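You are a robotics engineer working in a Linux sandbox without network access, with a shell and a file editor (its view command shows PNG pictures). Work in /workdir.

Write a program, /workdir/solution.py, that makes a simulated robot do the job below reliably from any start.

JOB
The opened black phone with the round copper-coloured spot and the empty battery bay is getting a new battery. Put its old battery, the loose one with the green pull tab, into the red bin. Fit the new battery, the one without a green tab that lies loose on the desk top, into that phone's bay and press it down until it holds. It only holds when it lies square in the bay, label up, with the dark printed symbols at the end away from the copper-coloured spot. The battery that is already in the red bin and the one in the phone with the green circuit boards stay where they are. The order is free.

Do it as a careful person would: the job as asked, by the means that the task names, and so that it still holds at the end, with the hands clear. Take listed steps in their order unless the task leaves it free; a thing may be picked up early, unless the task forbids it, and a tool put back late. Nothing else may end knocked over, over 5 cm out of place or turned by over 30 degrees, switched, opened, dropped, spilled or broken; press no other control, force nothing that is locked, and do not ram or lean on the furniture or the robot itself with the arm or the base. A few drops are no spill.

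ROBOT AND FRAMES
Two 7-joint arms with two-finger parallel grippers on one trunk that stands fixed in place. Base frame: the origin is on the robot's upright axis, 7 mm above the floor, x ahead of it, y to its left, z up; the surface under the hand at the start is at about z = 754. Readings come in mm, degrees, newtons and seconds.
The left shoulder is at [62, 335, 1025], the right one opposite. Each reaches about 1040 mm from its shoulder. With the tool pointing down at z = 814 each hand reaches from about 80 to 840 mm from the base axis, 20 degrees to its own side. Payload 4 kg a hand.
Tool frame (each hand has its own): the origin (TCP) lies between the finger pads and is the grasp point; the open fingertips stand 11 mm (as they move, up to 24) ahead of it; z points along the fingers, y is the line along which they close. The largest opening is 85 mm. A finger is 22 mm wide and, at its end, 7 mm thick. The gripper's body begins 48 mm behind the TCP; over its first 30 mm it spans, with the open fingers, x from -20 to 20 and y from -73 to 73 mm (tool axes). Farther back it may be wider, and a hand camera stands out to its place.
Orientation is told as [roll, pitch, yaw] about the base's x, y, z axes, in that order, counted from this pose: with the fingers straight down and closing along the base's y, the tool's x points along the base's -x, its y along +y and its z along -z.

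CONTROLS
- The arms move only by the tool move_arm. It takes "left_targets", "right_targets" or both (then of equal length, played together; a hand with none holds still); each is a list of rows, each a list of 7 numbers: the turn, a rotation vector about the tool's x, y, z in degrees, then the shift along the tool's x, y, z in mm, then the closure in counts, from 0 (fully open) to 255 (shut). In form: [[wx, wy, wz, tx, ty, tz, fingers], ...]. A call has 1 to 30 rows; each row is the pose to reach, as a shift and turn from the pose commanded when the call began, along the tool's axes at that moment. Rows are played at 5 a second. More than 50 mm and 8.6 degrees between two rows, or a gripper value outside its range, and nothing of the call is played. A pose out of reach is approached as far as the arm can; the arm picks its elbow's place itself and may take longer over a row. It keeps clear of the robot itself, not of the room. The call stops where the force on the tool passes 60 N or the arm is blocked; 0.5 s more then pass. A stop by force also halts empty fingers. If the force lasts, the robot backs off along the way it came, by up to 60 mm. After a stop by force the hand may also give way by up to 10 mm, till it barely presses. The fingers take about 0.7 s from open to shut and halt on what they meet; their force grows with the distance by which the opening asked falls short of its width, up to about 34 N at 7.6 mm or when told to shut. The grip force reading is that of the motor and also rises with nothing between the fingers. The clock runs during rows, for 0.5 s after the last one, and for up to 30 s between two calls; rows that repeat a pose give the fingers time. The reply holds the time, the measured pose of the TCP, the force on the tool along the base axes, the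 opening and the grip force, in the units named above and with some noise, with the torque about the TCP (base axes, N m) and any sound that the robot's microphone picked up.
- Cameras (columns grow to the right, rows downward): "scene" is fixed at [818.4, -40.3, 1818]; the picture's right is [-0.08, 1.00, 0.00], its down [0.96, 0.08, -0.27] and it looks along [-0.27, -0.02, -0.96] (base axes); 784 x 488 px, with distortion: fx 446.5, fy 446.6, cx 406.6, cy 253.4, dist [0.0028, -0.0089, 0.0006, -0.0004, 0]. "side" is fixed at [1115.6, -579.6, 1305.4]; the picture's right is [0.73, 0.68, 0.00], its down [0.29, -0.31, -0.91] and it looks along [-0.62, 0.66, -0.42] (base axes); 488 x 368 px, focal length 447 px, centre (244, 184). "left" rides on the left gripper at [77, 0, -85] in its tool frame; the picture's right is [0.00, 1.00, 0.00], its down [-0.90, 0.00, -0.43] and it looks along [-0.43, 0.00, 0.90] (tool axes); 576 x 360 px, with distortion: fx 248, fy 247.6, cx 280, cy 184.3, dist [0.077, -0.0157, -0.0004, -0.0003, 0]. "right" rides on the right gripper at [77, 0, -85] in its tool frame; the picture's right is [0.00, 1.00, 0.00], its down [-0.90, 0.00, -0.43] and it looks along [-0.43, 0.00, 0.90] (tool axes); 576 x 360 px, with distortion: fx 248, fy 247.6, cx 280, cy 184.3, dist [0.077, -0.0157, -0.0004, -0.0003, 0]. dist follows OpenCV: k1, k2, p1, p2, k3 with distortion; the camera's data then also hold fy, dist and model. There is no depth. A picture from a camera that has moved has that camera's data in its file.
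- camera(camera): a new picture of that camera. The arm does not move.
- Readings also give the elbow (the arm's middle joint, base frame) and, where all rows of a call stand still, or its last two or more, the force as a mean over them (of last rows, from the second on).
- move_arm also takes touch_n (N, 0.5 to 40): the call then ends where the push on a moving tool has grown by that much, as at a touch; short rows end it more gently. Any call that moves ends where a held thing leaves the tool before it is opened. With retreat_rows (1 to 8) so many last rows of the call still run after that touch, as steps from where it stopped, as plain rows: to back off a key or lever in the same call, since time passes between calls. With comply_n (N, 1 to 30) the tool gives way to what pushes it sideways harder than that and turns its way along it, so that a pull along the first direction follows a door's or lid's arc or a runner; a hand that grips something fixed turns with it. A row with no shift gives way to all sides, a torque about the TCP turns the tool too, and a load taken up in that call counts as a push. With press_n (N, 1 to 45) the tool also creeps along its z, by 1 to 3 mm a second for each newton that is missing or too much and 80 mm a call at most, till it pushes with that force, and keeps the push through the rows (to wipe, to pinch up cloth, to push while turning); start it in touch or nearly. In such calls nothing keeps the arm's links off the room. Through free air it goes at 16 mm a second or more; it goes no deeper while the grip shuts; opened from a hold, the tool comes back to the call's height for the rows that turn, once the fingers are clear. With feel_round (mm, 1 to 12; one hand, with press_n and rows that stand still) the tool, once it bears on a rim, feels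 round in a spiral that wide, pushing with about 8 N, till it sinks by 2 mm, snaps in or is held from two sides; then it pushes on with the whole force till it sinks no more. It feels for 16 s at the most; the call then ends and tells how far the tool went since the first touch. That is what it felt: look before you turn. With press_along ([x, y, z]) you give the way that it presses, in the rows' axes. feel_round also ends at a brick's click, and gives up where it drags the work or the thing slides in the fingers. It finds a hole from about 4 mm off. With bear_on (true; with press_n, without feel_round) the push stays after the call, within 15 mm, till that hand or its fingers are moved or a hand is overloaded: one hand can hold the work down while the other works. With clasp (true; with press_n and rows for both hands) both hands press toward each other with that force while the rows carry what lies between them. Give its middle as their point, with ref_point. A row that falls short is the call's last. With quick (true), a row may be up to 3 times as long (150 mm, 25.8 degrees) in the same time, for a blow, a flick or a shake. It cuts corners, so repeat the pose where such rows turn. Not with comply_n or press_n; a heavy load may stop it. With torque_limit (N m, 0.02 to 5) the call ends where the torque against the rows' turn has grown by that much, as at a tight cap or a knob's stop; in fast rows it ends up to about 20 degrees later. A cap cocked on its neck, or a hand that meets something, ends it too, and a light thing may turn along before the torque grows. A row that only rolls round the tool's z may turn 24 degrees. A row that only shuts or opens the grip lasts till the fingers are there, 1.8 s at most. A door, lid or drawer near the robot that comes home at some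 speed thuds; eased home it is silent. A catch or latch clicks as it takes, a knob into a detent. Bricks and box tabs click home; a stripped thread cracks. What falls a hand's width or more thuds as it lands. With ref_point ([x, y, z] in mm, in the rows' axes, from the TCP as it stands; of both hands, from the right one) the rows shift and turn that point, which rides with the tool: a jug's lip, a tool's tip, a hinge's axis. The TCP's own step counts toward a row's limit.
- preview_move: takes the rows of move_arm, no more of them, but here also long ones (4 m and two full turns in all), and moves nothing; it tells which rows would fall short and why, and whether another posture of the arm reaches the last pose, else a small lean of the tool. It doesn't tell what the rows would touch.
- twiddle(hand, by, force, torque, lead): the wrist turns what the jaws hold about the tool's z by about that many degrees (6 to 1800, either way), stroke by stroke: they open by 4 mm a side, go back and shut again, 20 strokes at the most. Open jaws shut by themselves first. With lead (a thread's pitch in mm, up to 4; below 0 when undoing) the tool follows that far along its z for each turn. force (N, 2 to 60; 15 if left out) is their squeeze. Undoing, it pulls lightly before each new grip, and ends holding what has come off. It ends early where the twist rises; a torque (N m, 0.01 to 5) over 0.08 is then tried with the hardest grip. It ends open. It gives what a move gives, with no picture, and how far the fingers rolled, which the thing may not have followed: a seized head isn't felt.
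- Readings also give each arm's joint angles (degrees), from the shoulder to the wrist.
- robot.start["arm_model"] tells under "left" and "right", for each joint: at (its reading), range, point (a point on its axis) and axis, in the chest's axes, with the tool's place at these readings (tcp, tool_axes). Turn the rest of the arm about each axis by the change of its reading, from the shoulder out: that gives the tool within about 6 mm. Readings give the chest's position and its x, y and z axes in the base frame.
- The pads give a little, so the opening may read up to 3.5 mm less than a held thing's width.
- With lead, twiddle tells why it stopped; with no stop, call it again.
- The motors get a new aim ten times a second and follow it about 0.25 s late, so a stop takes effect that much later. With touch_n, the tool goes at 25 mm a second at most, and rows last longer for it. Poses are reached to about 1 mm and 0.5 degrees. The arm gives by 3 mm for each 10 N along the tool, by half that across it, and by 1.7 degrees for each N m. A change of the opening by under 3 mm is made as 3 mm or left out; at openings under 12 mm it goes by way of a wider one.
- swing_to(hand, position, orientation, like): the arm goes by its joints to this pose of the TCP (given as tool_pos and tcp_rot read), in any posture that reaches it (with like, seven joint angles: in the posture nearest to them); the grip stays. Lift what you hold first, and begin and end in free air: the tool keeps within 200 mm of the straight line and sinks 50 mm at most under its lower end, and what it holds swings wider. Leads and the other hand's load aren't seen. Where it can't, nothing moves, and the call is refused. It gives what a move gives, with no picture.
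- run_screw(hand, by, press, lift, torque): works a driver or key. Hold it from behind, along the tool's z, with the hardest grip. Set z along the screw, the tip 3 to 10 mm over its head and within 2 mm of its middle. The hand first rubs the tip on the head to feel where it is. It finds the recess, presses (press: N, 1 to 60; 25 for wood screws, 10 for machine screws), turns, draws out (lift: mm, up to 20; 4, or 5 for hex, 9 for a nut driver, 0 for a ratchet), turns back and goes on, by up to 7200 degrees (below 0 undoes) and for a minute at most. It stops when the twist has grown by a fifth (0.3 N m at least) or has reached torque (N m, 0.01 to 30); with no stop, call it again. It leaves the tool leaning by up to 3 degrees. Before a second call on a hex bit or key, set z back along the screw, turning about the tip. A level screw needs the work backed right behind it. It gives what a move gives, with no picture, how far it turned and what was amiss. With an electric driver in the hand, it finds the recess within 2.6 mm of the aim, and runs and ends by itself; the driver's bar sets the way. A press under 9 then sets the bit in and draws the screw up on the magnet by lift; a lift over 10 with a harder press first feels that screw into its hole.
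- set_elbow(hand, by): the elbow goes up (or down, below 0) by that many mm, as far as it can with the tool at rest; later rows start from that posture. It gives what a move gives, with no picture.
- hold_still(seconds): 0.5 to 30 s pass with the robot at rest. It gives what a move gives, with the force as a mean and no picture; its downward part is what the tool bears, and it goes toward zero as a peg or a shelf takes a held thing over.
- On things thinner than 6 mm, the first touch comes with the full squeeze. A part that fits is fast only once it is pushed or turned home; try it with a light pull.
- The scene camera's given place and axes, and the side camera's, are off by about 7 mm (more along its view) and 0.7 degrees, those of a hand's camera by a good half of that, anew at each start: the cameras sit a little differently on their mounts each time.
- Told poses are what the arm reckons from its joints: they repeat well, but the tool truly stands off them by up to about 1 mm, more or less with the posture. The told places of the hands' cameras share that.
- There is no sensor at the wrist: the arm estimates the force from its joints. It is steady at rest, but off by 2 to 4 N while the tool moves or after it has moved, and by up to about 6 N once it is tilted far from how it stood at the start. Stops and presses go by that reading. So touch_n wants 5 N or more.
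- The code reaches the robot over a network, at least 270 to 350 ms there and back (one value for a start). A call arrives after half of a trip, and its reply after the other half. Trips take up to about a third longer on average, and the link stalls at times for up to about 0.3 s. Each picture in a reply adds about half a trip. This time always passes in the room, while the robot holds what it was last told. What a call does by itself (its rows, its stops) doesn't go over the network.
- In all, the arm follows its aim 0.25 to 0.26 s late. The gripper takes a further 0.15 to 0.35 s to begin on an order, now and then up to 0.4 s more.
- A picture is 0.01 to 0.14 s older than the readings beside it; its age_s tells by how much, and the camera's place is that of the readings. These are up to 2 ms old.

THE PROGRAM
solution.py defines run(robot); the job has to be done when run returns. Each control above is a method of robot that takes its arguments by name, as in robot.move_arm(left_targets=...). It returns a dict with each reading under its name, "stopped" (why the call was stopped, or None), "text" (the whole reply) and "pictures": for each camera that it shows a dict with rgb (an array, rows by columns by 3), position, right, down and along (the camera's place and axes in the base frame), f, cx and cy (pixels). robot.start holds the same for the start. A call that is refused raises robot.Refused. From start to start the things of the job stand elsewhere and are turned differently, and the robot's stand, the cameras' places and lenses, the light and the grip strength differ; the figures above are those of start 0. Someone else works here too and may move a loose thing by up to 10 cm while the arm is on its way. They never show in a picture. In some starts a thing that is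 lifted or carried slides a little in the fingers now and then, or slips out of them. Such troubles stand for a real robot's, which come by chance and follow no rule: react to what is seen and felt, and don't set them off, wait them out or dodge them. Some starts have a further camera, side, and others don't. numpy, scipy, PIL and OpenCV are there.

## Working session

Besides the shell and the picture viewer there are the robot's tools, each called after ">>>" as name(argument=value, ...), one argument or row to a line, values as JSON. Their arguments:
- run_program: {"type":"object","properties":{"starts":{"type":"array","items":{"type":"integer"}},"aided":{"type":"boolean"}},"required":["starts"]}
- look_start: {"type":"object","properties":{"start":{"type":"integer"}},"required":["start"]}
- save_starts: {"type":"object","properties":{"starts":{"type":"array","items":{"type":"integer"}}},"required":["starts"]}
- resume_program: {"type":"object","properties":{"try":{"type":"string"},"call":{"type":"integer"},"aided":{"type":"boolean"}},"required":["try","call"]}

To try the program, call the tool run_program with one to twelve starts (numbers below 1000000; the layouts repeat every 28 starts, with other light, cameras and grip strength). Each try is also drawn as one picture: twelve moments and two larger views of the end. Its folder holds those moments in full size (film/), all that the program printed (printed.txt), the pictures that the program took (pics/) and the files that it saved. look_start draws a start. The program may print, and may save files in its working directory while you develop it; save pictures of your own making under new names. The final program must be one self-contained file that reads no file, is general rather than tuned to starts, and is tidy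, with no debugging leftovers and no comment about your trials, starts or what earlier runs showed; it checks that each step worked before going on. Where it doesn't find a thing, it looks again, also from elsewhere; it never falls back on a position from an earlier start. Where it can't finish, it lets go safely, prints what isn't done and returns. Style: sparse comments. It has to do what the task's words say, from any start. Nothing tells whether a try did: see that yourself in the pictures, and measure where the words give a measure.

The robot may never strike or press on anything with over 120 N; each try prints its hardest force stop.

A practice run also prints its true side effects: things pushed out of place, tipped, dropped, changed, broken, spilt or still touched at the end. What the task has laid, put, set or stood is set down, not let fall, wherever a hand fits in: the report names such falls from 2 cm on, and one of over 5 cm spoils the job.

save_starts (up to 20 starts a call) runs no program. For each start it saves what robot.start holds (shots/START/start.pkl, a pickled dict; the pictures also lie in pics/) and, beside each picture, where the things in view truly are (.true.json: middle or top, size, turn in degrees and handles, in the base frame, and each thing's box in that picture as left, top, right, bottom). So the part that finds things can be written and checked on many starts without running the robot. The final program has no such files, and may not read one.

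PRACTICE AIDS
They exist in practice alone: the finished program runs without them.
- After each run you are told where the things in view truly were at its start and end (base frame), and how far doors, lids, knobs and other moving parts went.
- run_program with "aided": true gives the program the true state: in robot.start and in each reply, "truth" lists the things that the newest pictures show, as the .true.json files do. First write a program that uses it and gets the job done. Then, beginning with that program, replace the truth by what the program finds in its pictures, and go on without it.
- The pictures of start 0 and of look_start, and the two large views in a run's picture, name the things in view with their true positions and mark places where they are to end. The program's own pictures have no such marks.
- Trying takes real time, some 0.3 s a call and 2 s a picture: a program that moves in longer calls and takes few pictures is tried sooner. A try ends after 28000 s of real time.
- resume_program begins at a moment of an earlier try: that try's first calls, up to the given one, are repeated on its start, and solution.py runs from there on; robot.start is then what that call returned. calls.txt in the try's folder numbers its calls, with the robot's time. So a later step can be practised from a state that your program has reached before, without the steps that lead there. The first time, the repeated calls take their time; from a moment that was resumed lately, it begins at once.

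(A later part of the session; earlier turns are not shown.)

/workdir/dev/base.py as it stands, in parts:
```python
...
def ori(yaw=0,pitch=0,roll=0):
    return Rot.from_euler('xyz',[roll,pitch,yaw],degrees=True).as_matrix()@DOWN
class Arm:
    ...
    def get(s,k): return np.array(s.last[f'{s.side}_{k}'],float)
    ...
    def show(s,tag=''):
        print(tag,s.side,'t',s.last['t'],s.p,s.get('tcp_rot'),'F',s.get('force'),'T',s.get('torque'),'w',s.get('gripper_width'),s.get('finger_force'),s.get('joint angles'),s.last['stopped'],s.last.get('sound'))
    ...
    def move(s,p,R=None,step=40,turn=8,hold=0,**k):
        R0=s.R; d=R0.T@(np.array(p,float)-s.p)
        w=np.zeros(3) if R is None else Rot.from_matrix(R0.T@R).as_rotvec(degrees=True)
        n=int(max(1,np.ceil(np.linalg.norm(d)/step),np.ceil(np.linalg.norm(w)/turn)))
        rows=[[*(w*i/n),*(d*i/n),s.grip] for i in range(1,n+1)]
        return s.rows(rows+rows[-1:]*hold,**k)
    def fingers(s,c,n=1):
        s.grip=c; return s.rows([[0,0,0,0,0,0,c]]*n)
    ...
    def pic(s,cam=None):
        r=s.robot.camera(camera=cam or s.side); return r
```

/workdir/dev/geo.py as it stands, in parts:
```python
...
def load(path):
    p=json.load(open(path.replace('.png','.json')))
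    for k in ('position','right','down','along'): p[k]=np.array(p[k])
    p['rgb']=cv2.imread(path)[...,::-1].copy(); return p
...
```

View /workdir/runs/002_start0/film.png

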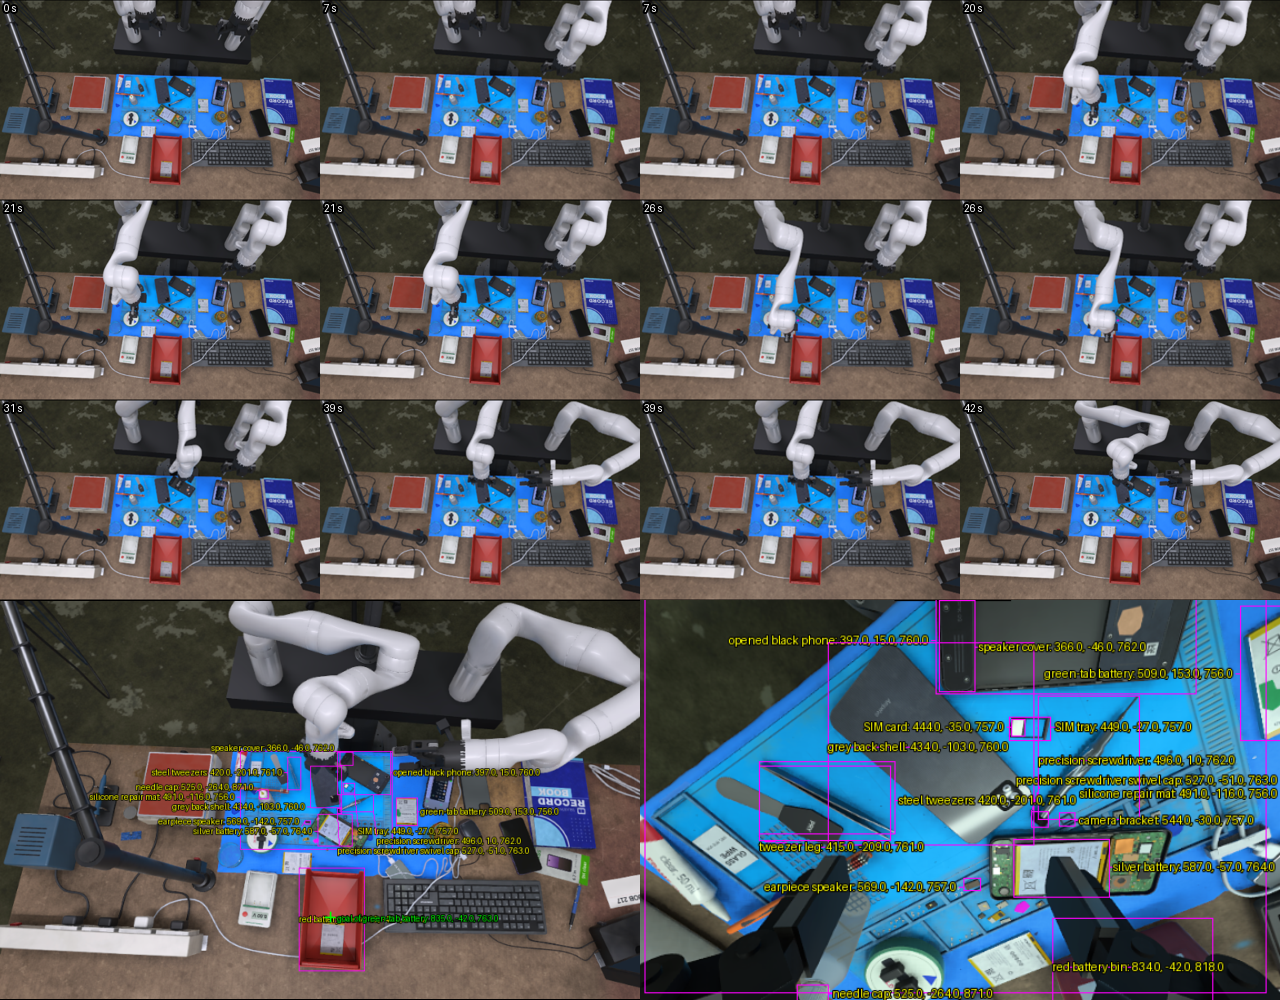

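```bash
cd /workdir; cat > dev/mont.py <<'E'
import sys,cv2,numpy as np
cols=int(sys.argv[1]); sc=float(sys.argv[2]); fs=sys.argv[3:]
W,H=int(576*sc),int(360*sc)
ims=[]
for f in fs:
    im=cv2.imread(f); k=min(W/im.shape[1],H/im.shape[0])
    im=cv2.resize(im,(int(im.shape[1]*k),int(im.shape[0]*k)),interpolation=cv2.INTER_CUBIC if k>1 else cv2.INTER_AREA)
    c=np.zeros((H,W,3),np.uint8); c[:im.shape[0],:im.shape[1]]=im
    cv2.putText(c,f.replace('/pics','').replace('runs/','').replace('.png','')[-28:],(3,12),0,0.42,(0,255,255),1); ims.append(c)
while len(ims)%cols: ims.append(ims[0]*0)
cv2.imwrite('/tmp/m.png',np.vstack([np.hstack(ims[i:i+cols]) for i in range(0,len(ims),cols)]))
E
cd runs/002_start0/pics; python3 /workdir/dev/mont.py 3 1.1 002_left.png 004_left.png 013_right.png 015_right.png 016_side.png 020_right.png 023_right.png 025_right.png 029_left.png
```

```text
(no output)
```

View /tmp/m.png

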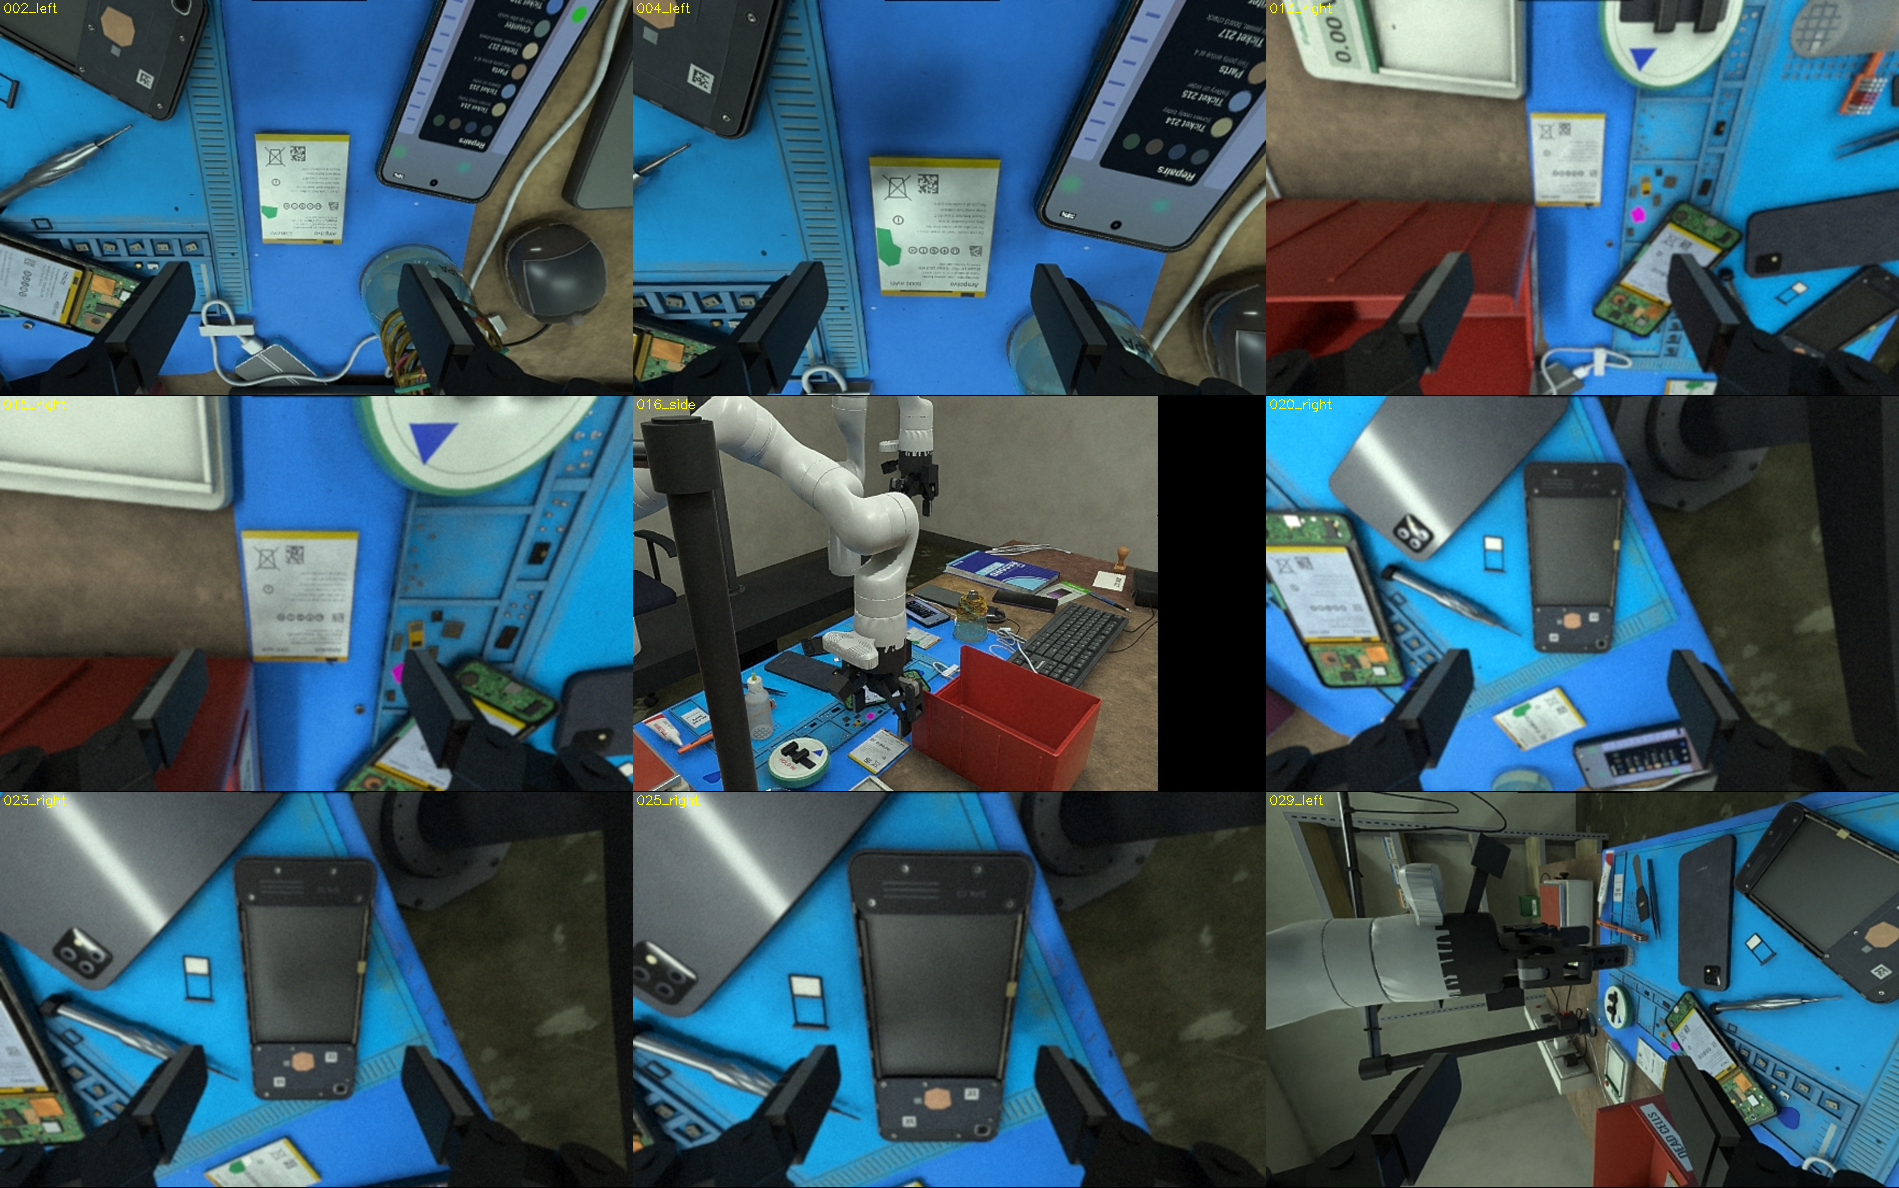

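```bash
cd /workdir; cat dev/base.py > solution.py; cat >> solution.py <<'E'
def run(robot):
    T={t['name']:t for t in robot.start['truth']}
    L,R=Arm(robot,'left'),Arm(robot,'right')
    log=[]
    def shot(A,tag,cam=None):
        r=A.pic(cam); pic=dict(r['pictures'][cam or A.side]); pic.update(tag=tag,side=A.side,p=A.p,R=A.R,truth=r.get('truth'),other={k:v for k,v in A.last.items() if k not in('pictures','truth')}); log.append(pic)
        print(tag,A.side,'mount',(A.R.T@(pic['position']-A.p)).round(2),(A.R.T@pic['along']).round(4),(A.R.T@pic['right']).round(4))
    for A,c in ((R,[520,-80,960]),(L,[520,80,960])):
        sg=1 if A is L else -1
        for yaw,pitch,roll,d in ((0,0,0,(0,0,40)),(0,20,0,(0,0,0)),(0,-15,0,(-30,0,-20)),(sg*60,0,0,(0,0,0)),(sg*120,0,0,(0,0,-30)),(sg*180,0,0,(0,0,0)),(sg*180,20,0,(0,0,0))):
            A.move(np.add(c,d),ori(yaw,pitch,roll),hold=1); A.show(); shot(A,'cal')
        if A is R:
            for p,pi in (([700,-42,1000],25),([760,-42,960],30),([780,-100,960],30),([780,10,960],30)):
                A.move(p,ori(182,pi),hold=1); A.show(); shot(A,'bin')
            A.move([450,-200,1050],ori(-90),hold=1); A.show()
            for i in range(4):
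                A.move([450,-200,1050],ori(-90),hold=1); A.show('fix')
            for i in range(4):
                A.move([452,-201,1045],ori(-89),hold=1); A.show('fix2')
    L.move([450,100,1100],ori(90)); L.move([450,100,1100],ori(0)); L.move([450,-50,1100],ori(0,0,-90)); L.show()
    L.move([527,-90,1120],ori(0,0,-90)); L.show()
    for c in (0,40,55,70,85,255):
        R.fingers(c); R.show(f'c{c}'); L.last=R.last; shot(L,f'grip{c}')
    pickle.dump(log,open('log.pkl','wb'))
E
```

```text
(no output)
```

>>> run_program(
  starts=[0],
  aided=true,
)

```text
start 0: the program ran to its end; ended at 82 s after 61 calls; force stops 0; side effects: none; picture: runs/003_start0/film.png
truly, at the start (base frame, mm): green-tab battery middle [509.0, 153.0, 756.0], turned -87.0 degrees; red battery bin middle [834.0, -42.0, 818.0], turned -88.0 degrees; opened black phone middle [397.0, 15.0, 760.0], turned -27.0 degrees; needle cap middle [525.0, -264.0, 871.0], turned -87.0 degrees; spirit bottle cap middle [584.0, 244.0, 859.0], turned -87.0 degrees; steel tweezers middle [420.0, -201.0, 761.0], turned -65.0 degrees; tweezer leg middle [415.0, -209.0, 761.0], turned to -0.0 degrees (shut 0.0, open 4.0); grey back shell middle [434.0, -103.0, 760.0], turned -75.0 degrees; speaker cover middle [366.0, -46.0, 762.0], turned -27.0 degrees; needle bottle middle [525.0, -264.0, 808.0], turned -87.0 degrees; cased phone middle [419.0, 252.0, 758.0], turned -99.0 degrees; flat pry tool middle [407.0, -250.0, 758.0], turned -61.0 degrees; board cover middle [422.0, 63.0, 762.0], turned -27.0 degrees; white phone plug middle [342.0, 308.0, 756.0], turned 96.0 degrees
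truly, at the end (base frame, mm): green-tab battery middle [509.0, 153.0, 756.0], turned -87.0 degrees; red battery bin middle [834.0, -42.0, 818.0], turned -88.0 degrees; opened black phone middle [397.0, 15.0, 760.0], turned -27.0 degrees; needle cap middle [525.0, -264.0, 871.0], turned -87.0 degrees; needle bottle middle [525.0, -264.0, 808.0], turned -87.0 degrees; tweezer leg middle [415.0, -209.0, 761.0], turned to -0.0 degrees (shut 0.0, open 4.0); steel tweezers middle [420.0, -201.0, 761.0], turned -65.0 degrees; flat pry tool middle [407.0, -250.0, 758.0], turned -61.0 degrees; orange toothbrush middle [481.0, -296.0, 766.0], turned 91.0 degrees; grey back shell middle [434.0, -103.0, 760.0], turned -75.0 degrees; silicone repair mat middle [491.0, -116.0, 756.0], turned -87.0 degrees; earpiece speaker middle [571.0, -194.0, 757.0], turned -88.0 degrees; blue opening pick middle [486.0, -319.0, 757.0], turned 113.0 degrees; wipe sachet middle [412.0, -321.0, 757.0], turned -86.0 degrees; earpiece speaker middle [569.0, -142.0, 757.0], turned -94.0 degrees; board holder jaw middle [638.0, -267.0, 782.0], slid to -0.0 (shut 0.0, open 26.0)
truly, parts that move: tweezer leg turns from 0 (shut) to 4 (open) degrees: -0 at the start, -0 to -0 on the way, -0 at the end; precision screwdriver swivel cap turns from 0 (shut) to 360 (open) degrees: -0 at the start, -0 to -0 on the way, -0 at the end; pad Enter key slides from 0 (shut) to 2 (open) mm: -0 at the start, -0 to -0 on the way, -0 at the end; pad plus key slides from 0 (shut) to 2 (open) mm: -0 at the start, -0 to -0 on the way, -0 at the end; pad minus key slides from 0 (shut) to 2 (open) mm: -0 at the start, -0 to -0 on the way, -0 at the end; pad dot key slides from 0 (shut) to 2 (open) mm: -0 at the start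, -0 to -0 on the way, -0 at the end; pad 3 key slides from 0 (shut) to 2 (open) mm: -0 at the start, -0 to -0 on the way, -0 at the end; pad 6 key slides from 0 (shut) to 2 (open) mm: -0 at the start, -0 to -0 on the way, -0 at the end
-2.4e-03  1.0e+00  1.0e-04]
 left t 56.2 [520.8  80.5 959.9] [  0.3  -0.2 179.8] F [ 0.5 -0.5 -0.1] T [0.17 0.04 0.  ] w 85.3 0.1 [ 51.1  36.7  41.1  78.3 -24.5  74.   -8.8] None None
cal left mount [ 7.780e+01  7.000e-02 -8.447e+01] [-4.305e-01 -6.000e-04  9.025e-01] [-2.1e-03  1.0e+00 -4.0e-04]
 left t 58.3 [519.1  79.7 959.9] [ -0.3  19.9 179.9] F [ 1.5 -1.5  0.3] T [0.27 0.19 0.2 ] w 85.3 0.0 [ 68.   28.   48.   99.  -16.4  44.2 -16.6] None None
cal left mount [ 78.21   0.48 -84.42] [-4.301e-01 -6.000e-04  9.027e-01] [-1.9e-03  1.0e+00 -2.0e-04]
 left t 69.3 [ 450.1  -50.3 1100.5] [-90.3   0.    0.2] F [ 0.7 -0.6  2.8] T [ 0.33 -0.21  0.08] w 85.3 0.1 [-33.5  82.4 -94.5 114.   -4.6   8.9 175.6] None None
 left t 70.8 [ 527.2  -90.2 1119.3] [-89.7   0.1  -0.2] F [ 0.3 -3.4  2.4] T [ 0.42 -0.15  0.07] w 85.3 0.0 [-24.7  83.8 -97.6  96.1  13.7  19.3 158.1] None None
c0 right t 71.8 [ 451.9 -201.1 1045.6] [  0.2  -0.1 -89. ] F [-0.3 -0.5 -2. ] T [0.08 0.1  0.01] w 85.3 0.0 [33.3 14.8 19.9 89.9 -5.  76.  78.2] None None
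grip0 left mount [ 7.805e+01  3.000e-02 -8.456e+01] [-4.298e-01  1.000e-04  9.029e-01] [-1.e-04  1.e+00 -1.e-04]
c40 right t 73.7 [ 451.9 -201.1 1045.6] [  0.2  -0.1 -89. ] F [-0.2 -0.4 -1.8] T [0.07 0.11 0.01] w 72.4 0.0 [33.3 14.8 19.9 89.9 -5.  76.  78.2] None None
grip40 left mount [ 7.805e+01  3.000e-02 -8.456e+01] [-4.300e-01  1.000e-04  9.028e-01] [-0.e+00  1.e+00 -1.e-04]
c55 right t 75.4 [ 451.9 -201.1 1045.6] [  0.2  -0.1 -89. ] F [-0.2 -0.5 -1.9] T [0.07 0.1  0.01] w 67.3 0.1 [33.3 14.8 19.9 89.9 -5.  76.  78.2] None None
grip55 left mount [ 7.805e+01  3.000e-02 -8.456e+01] [-4.300e-01  1.000e-04  9.028e-01] [-0.e+00  1.e+00 -1.e-04]
c70 right t 77.2 [ 451.9 -201.1 1045.6] [  0.2  -0.1 -89. ] F [-0.3 -0.4 -2. ] T [0.07 0.1  0.01] w 62.6 0.1 [33.3 14.8 19.9 89.9 -5.  76.  78.2] None None
grip70 left mount [ 7.805e+01  3.000e-02 -8.456e+01] [-4.301e-01  2.000e-04  9.028e-01] [-0.e+00  1.e+00 -2.e-04]
c85 right t 79.1 [ 451.9 -201.1 1045.6] [  0.2  -0.1 -89. ] F [ 0.  -0.4 -1.9] T [0.06 0.13 0.  ] w 57.1 0.1 [33.3 14.8 19.9 89.9 -5.  76.  78.2] None None
grip85 left mount [ 7.805e+01  3.000e-02 -8.456e+01] [-4.300e-01  1.000e-04  9.028e-01] [-0.e+00  1.e+00 -1.e-04]
c255 right t 81.5 [ 451.9 -201.1 1045.6] [  0.2  -0.1 -89. ] F [-0.2 -0.5 -2. ] T [0.08 0.1  0.  ] w 0.0 27.2 [33.3 14.8 19.9 89.9 -5.  76.  78.2] None None
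grip255 left mount [ 7.805e+01  3.000e-02 -8.456e+01] [-4.301e-01  1.000e-04  9.028e-01] [-0.e+00  1.e+00 -1.e-04]
```

>>> save_starts(
  starts=[14,15,16,17,18,19,20,21,22,23,24,25,26,27],
)

```text
shots/14: start.pkl, pics/000_scene.true.json, pics/000_right.true.json, pics/000_left.true.json, pics/000_side.true.json
shots/15: start.pkl, pics/000_scene.true.json, pics/000_right.true.json, pics/000_left.true.json, pics/000_side.true.json
shots/16: start.pkl, pics/000_scene.true.json, pics/000_right.true.json, pics/000_left.true.json, pics/000_side.true.json
shots/17: start.pkl, pics/000_scene.true.json, pics/000_right.true.json, pics/000_left.true.json, pics/000_side.true.json
shots/18: start.pkl, pics/000_scene.true.json, pics/000_right.true.json, pics/000_left.true.json, pics/000_side.true.json
shots/19: start.pkl, pics/000_scene.true.json, pics/000_right.true.json, pics/000_left.true.json, pics/000_side.true.json
shots/20: start.pkl, pics/000_scene.true.json, pics/000_right.true.json, pics/000_left.true.json, pics/000_side.true.json
shots/21: start.pkl, pics/000_scene.true.json, pics/000_right.true.json, pics/000_left.true.json, pics/000_side.true.json
shots/22: start.pkl, pics/000_scene.true.json, pics/000_right.true.json, pics/000_left.true.json, pics/000_side.true.json
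shots/23: start.pkl, pics/000_scene.true.json, pics/000_right.true.json, pics/000_left.true.json, pics/000_side.true.json
shots/24: start.pkl, pics/000_scene.true.json, pics/000_right.true.json, pics/000_left.true.json, pics/000_side.true.json
shots/25: start.pkl, pics/000_scene.true.json, pics/000_right.true.json, pics/000_left.true.json, pics/000_side.true.json
shots/26: start.pkl, pics/000_scene.true.json, pics/000_right.true.json, pics/000_left.true.json, pics/000_side.true.json
shots/27: start.pkl, pics/000_scene.true.json, pics/000_right.true.json, pics/000_left.true.json, pics/000_side.true.json
```

```bash
cd /workdir; grep -E '^fix' runs/003_start0/printed.txt | cut -c1-75; grep -E '^ right' runs/003_start0/printed.txt | sed -e 's/F \[.*w 85.3//' | cut -c1-140; cat > /tmp/t.py <<'E'
import json,glob,pickle,numpy as np
np.set_printoptions(suppress=True,precision=2,linewidth=150)
for s in range(28):
    T={}
    for f in glob.glob(f'shots/{s}/pics/*.true.json'):
        for t in json.load(open(f))['things']: T[t['name']]=t
    b=T['red battery bin']; o=T['green-tab battery']; p=T['opened black phone']; n=T.get('needle cap',p)
    d=lambda a,b:round(np.hypot(*(np.array(a['centre'])-b['centre'])[:2]))
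    print(s,'bin',b['centre'],b['yaw'],'old',o['centre'][:2],'d',d(b,o),d(b,p),d(o,p),d(n,p),d(n,b),o['yaw']-b['yaw'],p['yaw']-b['yaw'],len(glob.glob(f'shots/{s}/pics/*.png')))
log=pickle.load(open('runs/003_start0/log.pkl','rb'))
for p in log[:18:2]: print(p['tag'],p['side'],p['R'].T@(p['position']-p['p']),1000*p['R'].T@p['along'],1000*p['R'].T@p['right'])
E
python3 /tmp/t.py; cd runs/003_start0/pics; ls *.png | tr '\n' ' '; python3 /workdir/dev/mont.py 3 1.1 016_right.png 018_right.png 020_right.png $(ls *_left.png | tail -6 | sed -n '1p;4p;6p')
```

```text
fix right t 31.6 [ 449.8 -200.1 1050. ] [  0.1  -0.2 -90.3] F [-0.1  1.9 -2
fix right t 32.9 [ 450.9 -199.8 1050.4] [ -0.4   0.3 -89.8] F [-0.8  1.6 -3
fix right t 34.1 [ 449.8 -199.8 1050.1] [  0.1  -0.1 -89.8] F [ 0.1  1.6 -2
fix right t 35.3 [ 449.9 -200.1 1050.2] [  0.1  -0.1 -90.3] F [-0.4  1.4 -2
fix2 right t 36.5 [ 451.6 -201.7 1045.1] [  0.1   0.4 -89. ] F [0.3 2.2 0.1
fix2 right t 37.7 [ 452.6 -200.8 1045.2] [  0.2  -0.1 -89. ] F [ 0.2  1.7 -
fix2 right t 38.9 [ 451.6 -200.8 1044.2] [ -0.3  -0.2 -89. ] F [ 0.3  1.6 -
fix2 right t 40.1 [ 451.9 -200.9 1045.7] [  0.2  -0.1 -89. ] F [ 1.4  0.9 -
 right t 2.4 [520.2 -80.5 999.3] [0.  0.  0.2]  0.1 [ 27.7  31.3  -1.1  72.6   0.6  76.1 151.4] None None
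 right t 4.5 [519.9 -80.  960.5] [ 0.1 20.  -0.1]  0.0 [ 22.9  47.4  -1.8  53.4  -7.   97.5 155.8] None None
 right t 7.0 [489.2 -79.7 940.2] [  0.  -15.2  -0.1]  0.1 [ 38.1  23.2   3.6 100.1  10.3  44.7 138.4] None None
 right t 10.0 [520.6 -79.7 959.6] [ -0.1   0.  -60.1]  0.2 [36.8 33.3 14.5 77.4 -8.3 70.5 98.1] None None
 right t 13.1 [520.4 -79.7 930.3] [-3.000e-01 -1.000e-01 -1.198e+02]  0.0 [ 45.6  36.5  30.   80.8 -18.9  68.   46.9] None None
 right t 16.2 [519.2 -80.2 959.8] [2.000e-01 1.000e-01 1.798e+02]  0.0 [ 53.8  37.6  45.3  78.7 -26.6  74.6  -7.6] None None
 right t 18.2 [520.5 -80.4 960.2] [  -0.3   20.3 -179.8]  0.0 [ 70.9  29.2  53.5  99.7 -21.7  44.3 -11.6] None None
 right t 20.7 [700.  -42.3 999.3] [   0.5   24.8 -178.1]  0.0 [ 49.8  45.9  47.1  61.4 -27.7  60.   -9.1] None None
 right t 22.5 [760.1 -41.8 959.2] [-1.000e-01  2.990e+01 -1.779e+02]  0.1 [ 45.4  52.   44.5  58.5 -30.2  51.2  -7.6] None None
 right t 24.4 [ 780.  -100.4  960.8] [  -0.2   30.  -178. ]  0.1 [ 39.1  50.4  41.7  60.3 -31.   49.4  -1.2] None None
 right t 26.6 [779.6  10.7 959.1] [-1.000e-01  3.000e+01 -1.779e+02]  0.1 [ 44.4  58.5  45.4  43.4 -30.   59.1 -15.1] None None
 right t 30.4 [ 449.3 -198.2 1049.6] [  0.2  -0.1 -90.2]  0.0 [34.1 14.5 20.3 89.6 -4.9 76.7 76.5] None None
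0 bin [834.0, -42.0, 818.0] -88.0 old [509.0, 153.0] d 379 441 178 307 380 1.0 61.0 4
1 bin [819.0, -92.0, 821.0] -94.0 old [513.0, 133.0] d 380 441 177 307 380 1.0 61.0 4
2 bin [860.0, -38.0, 817.0] -88.0 old [535.0, 158.0] d 380 441 179 307 380 1.0 61.0 4
3 bin [805.0, -66.0, 821.0] -93.0 old [497.0, 156.0] d 380 441 178 306 381 1.0 61.0 4
4 bin [839.0, 3.0, 829.0] -88.0 old [514.0, 200.0] d 380 441 178 307 381 1.0 60.0 4
5 bin [788.0, -115.0, 823.0] -95.0 old [487.0, 116.0] d 379 440 177 307 381 1.0 61.0 4
6 bin [820.0, -25.0, 819.0] -91.0 old [502.0, 183.0] d 380 441 178 307 382 1.0 61.0 4
7 bin [844.0, -52.0, 827.0] -90.0 old [525.0, 154.0] d 380 441 178 307 381 1.0 61.0 4
8 bin [817.0, -29.0, 832.0] -91.0 old [502.0, 182.0] d 379 441 178 308 382 1.0 61.0 4
9 bin [819.0, -13.0, 822.0] -86.0 old [486.0, 171.0] d 380 441 177 307 381 1.0 61.0 4
10 bin [841.0, -16.0, 829.0] -87.0 old [511.0, 173.0] d 380 441 178 306 381 1.0 61.0 4
11 bin [811.0, -56.0, 825.0] -90.0 old [494.0, 152.0] d 379 440 178 307 381 0.0 60.0 4
12 bin [851.0, -44.0, 825.0] -94.0 old [548.0, 184.0] d 379 440 177 307 381 1.0 61.0 4
13 bin [821.0, -133.0, 825.0] -97.0 old [530.0, 111.0] d 380 441 178 306 381 1.0 61.0 4
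14 bin [855.0, -1.0, 826.0] -85.0 old [517.0, 173.0] d 380 441 177 306 381 1.0 61.0 4
15 bin [813.0, -118.0, 822.0] -93.0 old [506.0, 106.0] d 380 442 178 307 382 1.0 60.0 4
16 bin [838.0, -23.0, 832.0] -88.0 old [512.0, 172.0] d 380 441 178 307 381 1.0 61.0 4
17 bin [822.0, -76.0, 826.0] -93.0 old [513.0, 144.0] d 379 441 178 307 381 1.0 61.0 4
18 bin [806.0, -104.0, 817.0] -91.0 old [491.0, 108.0] d 380 441 178 307 381 1.0 61.0 4
19 bin [842.0, 62.0, 820.0] -85.0 old [505.0, 237.0] d 380 440 177 307 381 1.0 61.0 4
20 bin [806.0, -54.0, 828.0] -91.0 old [491.0, 158.0] d 380 440 177 308 381 1.0 61.0 4
21 bin [824.0, -62.0, 817.0] -92.0 old [511.0, 153.0] d 380 441 178 307 381 1.0 61.0 4
22 bin [826.0, 6.0, 830.0] -88.0 old [501.0, 203.0] d 380 441 178 307 381 1.0 60.0 4
23 bin [792.0, -47.0, 832.0] -92.0 old [478.0, 167.0] d 380 441 177 307 382 1.0 61.0 4
24 bin [850.0, -54.0, 820.0] -88.0 old [526.0, 143.0] d 379 440 178 307 381 1.0 60.0 4
25 bin [785.0, -106.0, 828.0] -94.0 old [482.0, 123.0] d 380 441 178 307 381 1.0 61.0 4
26 bin [825.0, -71.0, 821.0] -93.0 old [517.0, 152.0] d 380 441 178 308 382 1.0 61.0 4
27 bin [808.0, -138.0, 825.0] -97.0 old [517.0, 105.0] d 379 441 178 307 381 1.0 61.0 4
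cal right [ 76.8   -0.23 -84.8 ] [-430.3   -0.7  902.7] [  -1.99 1000.     -0.1 ]
cal right [ 76.39  -0.47 -84.59] [-429.54   -1.26  903.12] [  -1.05 1000.      0.91]
cal right [ 76.47  -0.07 -84.53] [-429.7    -0.19  902.96] [  0.04 999.92   0.26]
cal right [ 76.59  -0.59 -84.26] [-431.1     1.11  902.29] [   0.28 1000.02   -1.08]
bin right [ 76.44  -0.18 -85.36] [-429.42   -0.87  903.15] [ -1.72 999.95   0.15]
bin right [ 76.59   0.13 -84.65] [-430.61   -0.66  902.51] [ -1.71 999.95  -0.07]
cal left [ 78.15   0.13 -84.18] [-431.09    1.13  902.29] [  -0.1 1000.    -1.3]
cal left [ 77.79   0.37 -84.2 ] [-429.75   -1.27  903.01] [  -2.53 1000.      0.21]
cal left [ 77.8    0.07 -84.47] [-430.54   -0.61  902.52] [  -2.13 1000.03   -0.36]
000_left.png 000_right.png 000_scene.png 000_side.png 002_right.png 004_right.png 007_right.png 009_right.png 012_right.png 014_right.png 017_right.png 019_right.png 021_right.png 024_right.png 026_right.png 040_left.png 042_left.png 044_left.png 047_left.png 049_left.png 052_left.png 054_left.png 062_left.png 064_left.png 067_left.png 069_left.png 071_left.png 074_left.png [ WARN:0@0.008] global loadsave.cpp:275 findDecoder imread_('016_right.png'): can't open/read file: check file path/integrity
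Traceback (most recent call last):
  File "/workdir/dev/mont.py", line 6, in <module>
    im=cv2.imread(f); k=min(W/im.shape[1],H/im.shape[0])
                              ^^^^^^^^
AttributeError: 'NoneType' object has no attribute 'shape'
```

View /tmp/m.png

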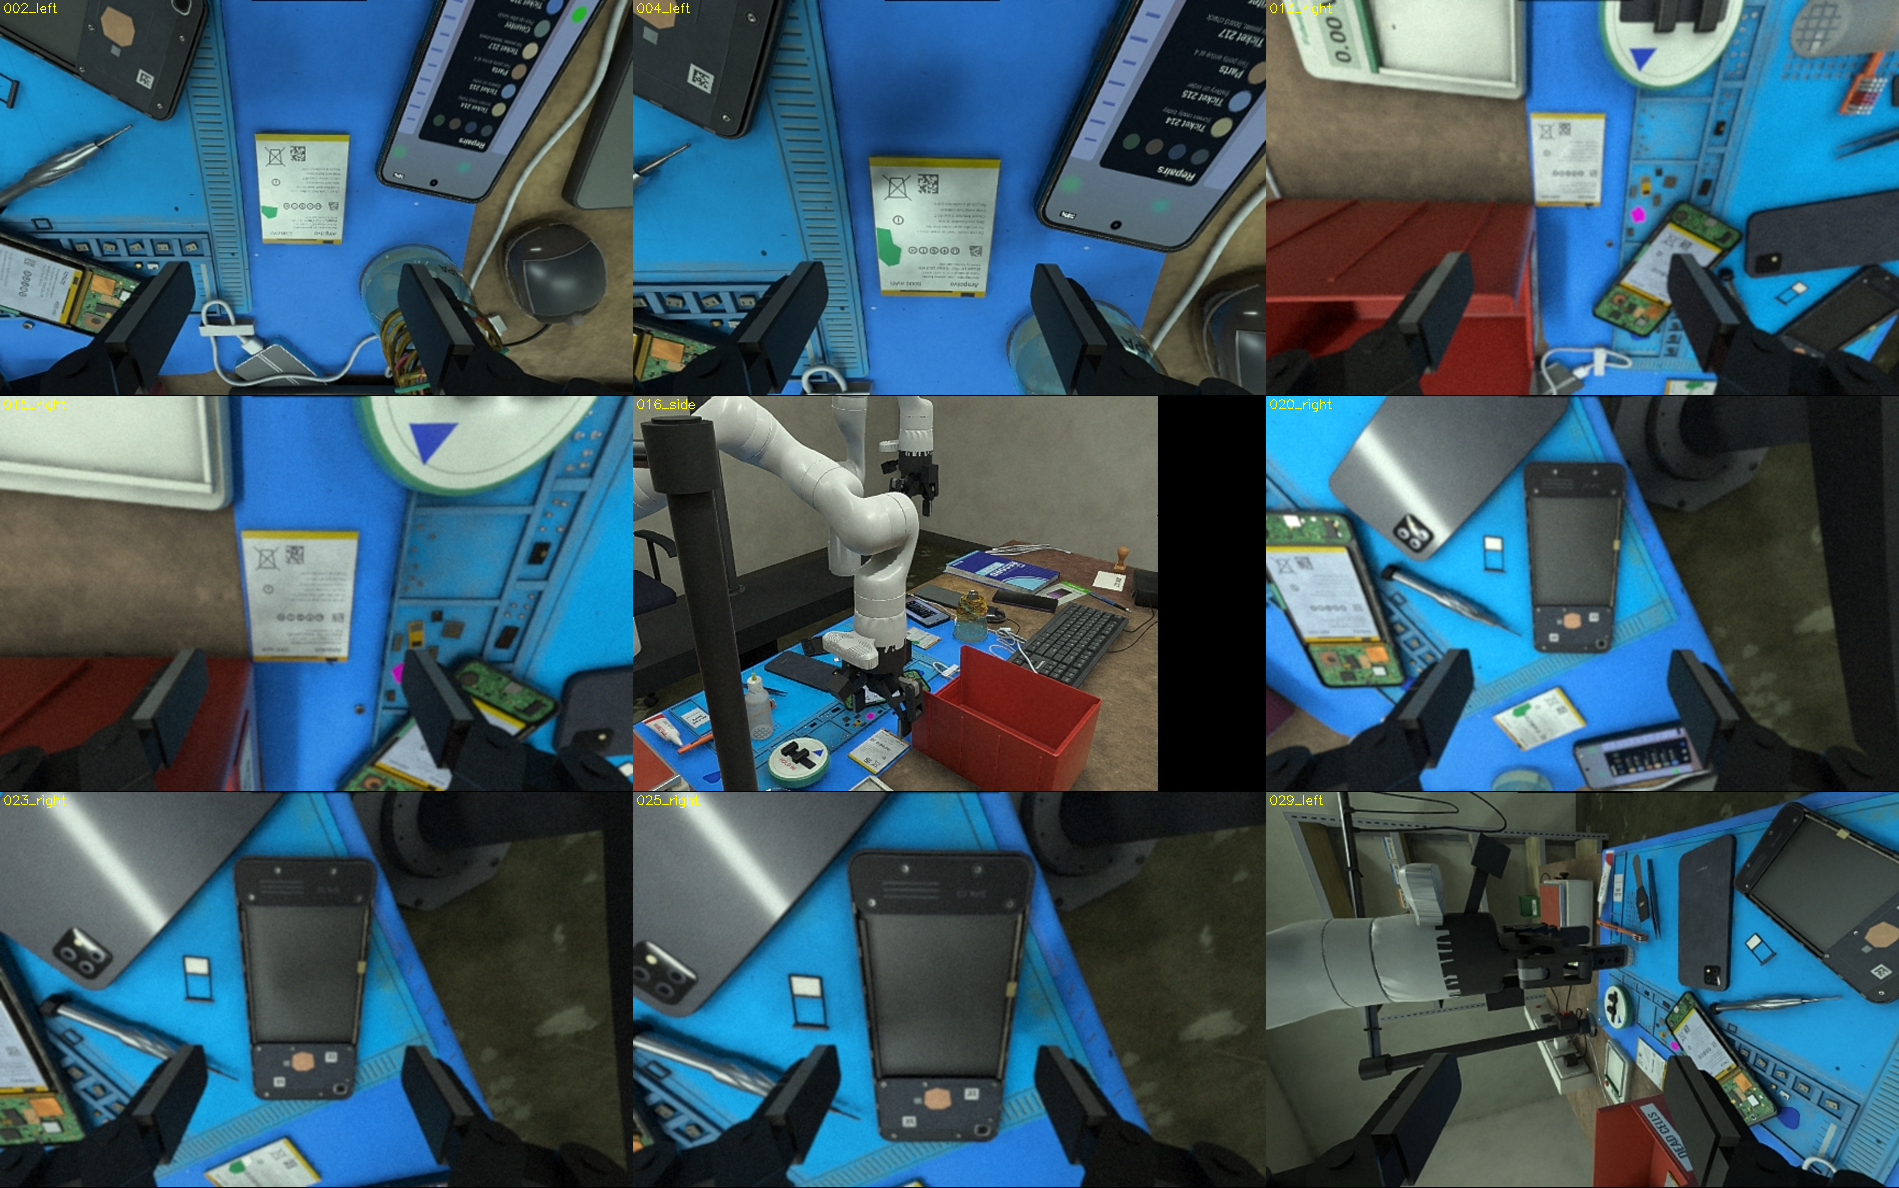

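```bash
cd /workdir/runs/003_start0/pics; python3 /workdir/dev/mont.py 3 1 019_right.png 021_right.png 024_right.png 062_left.png 069_left.png 074_left.png
```

```text
(no output)
```

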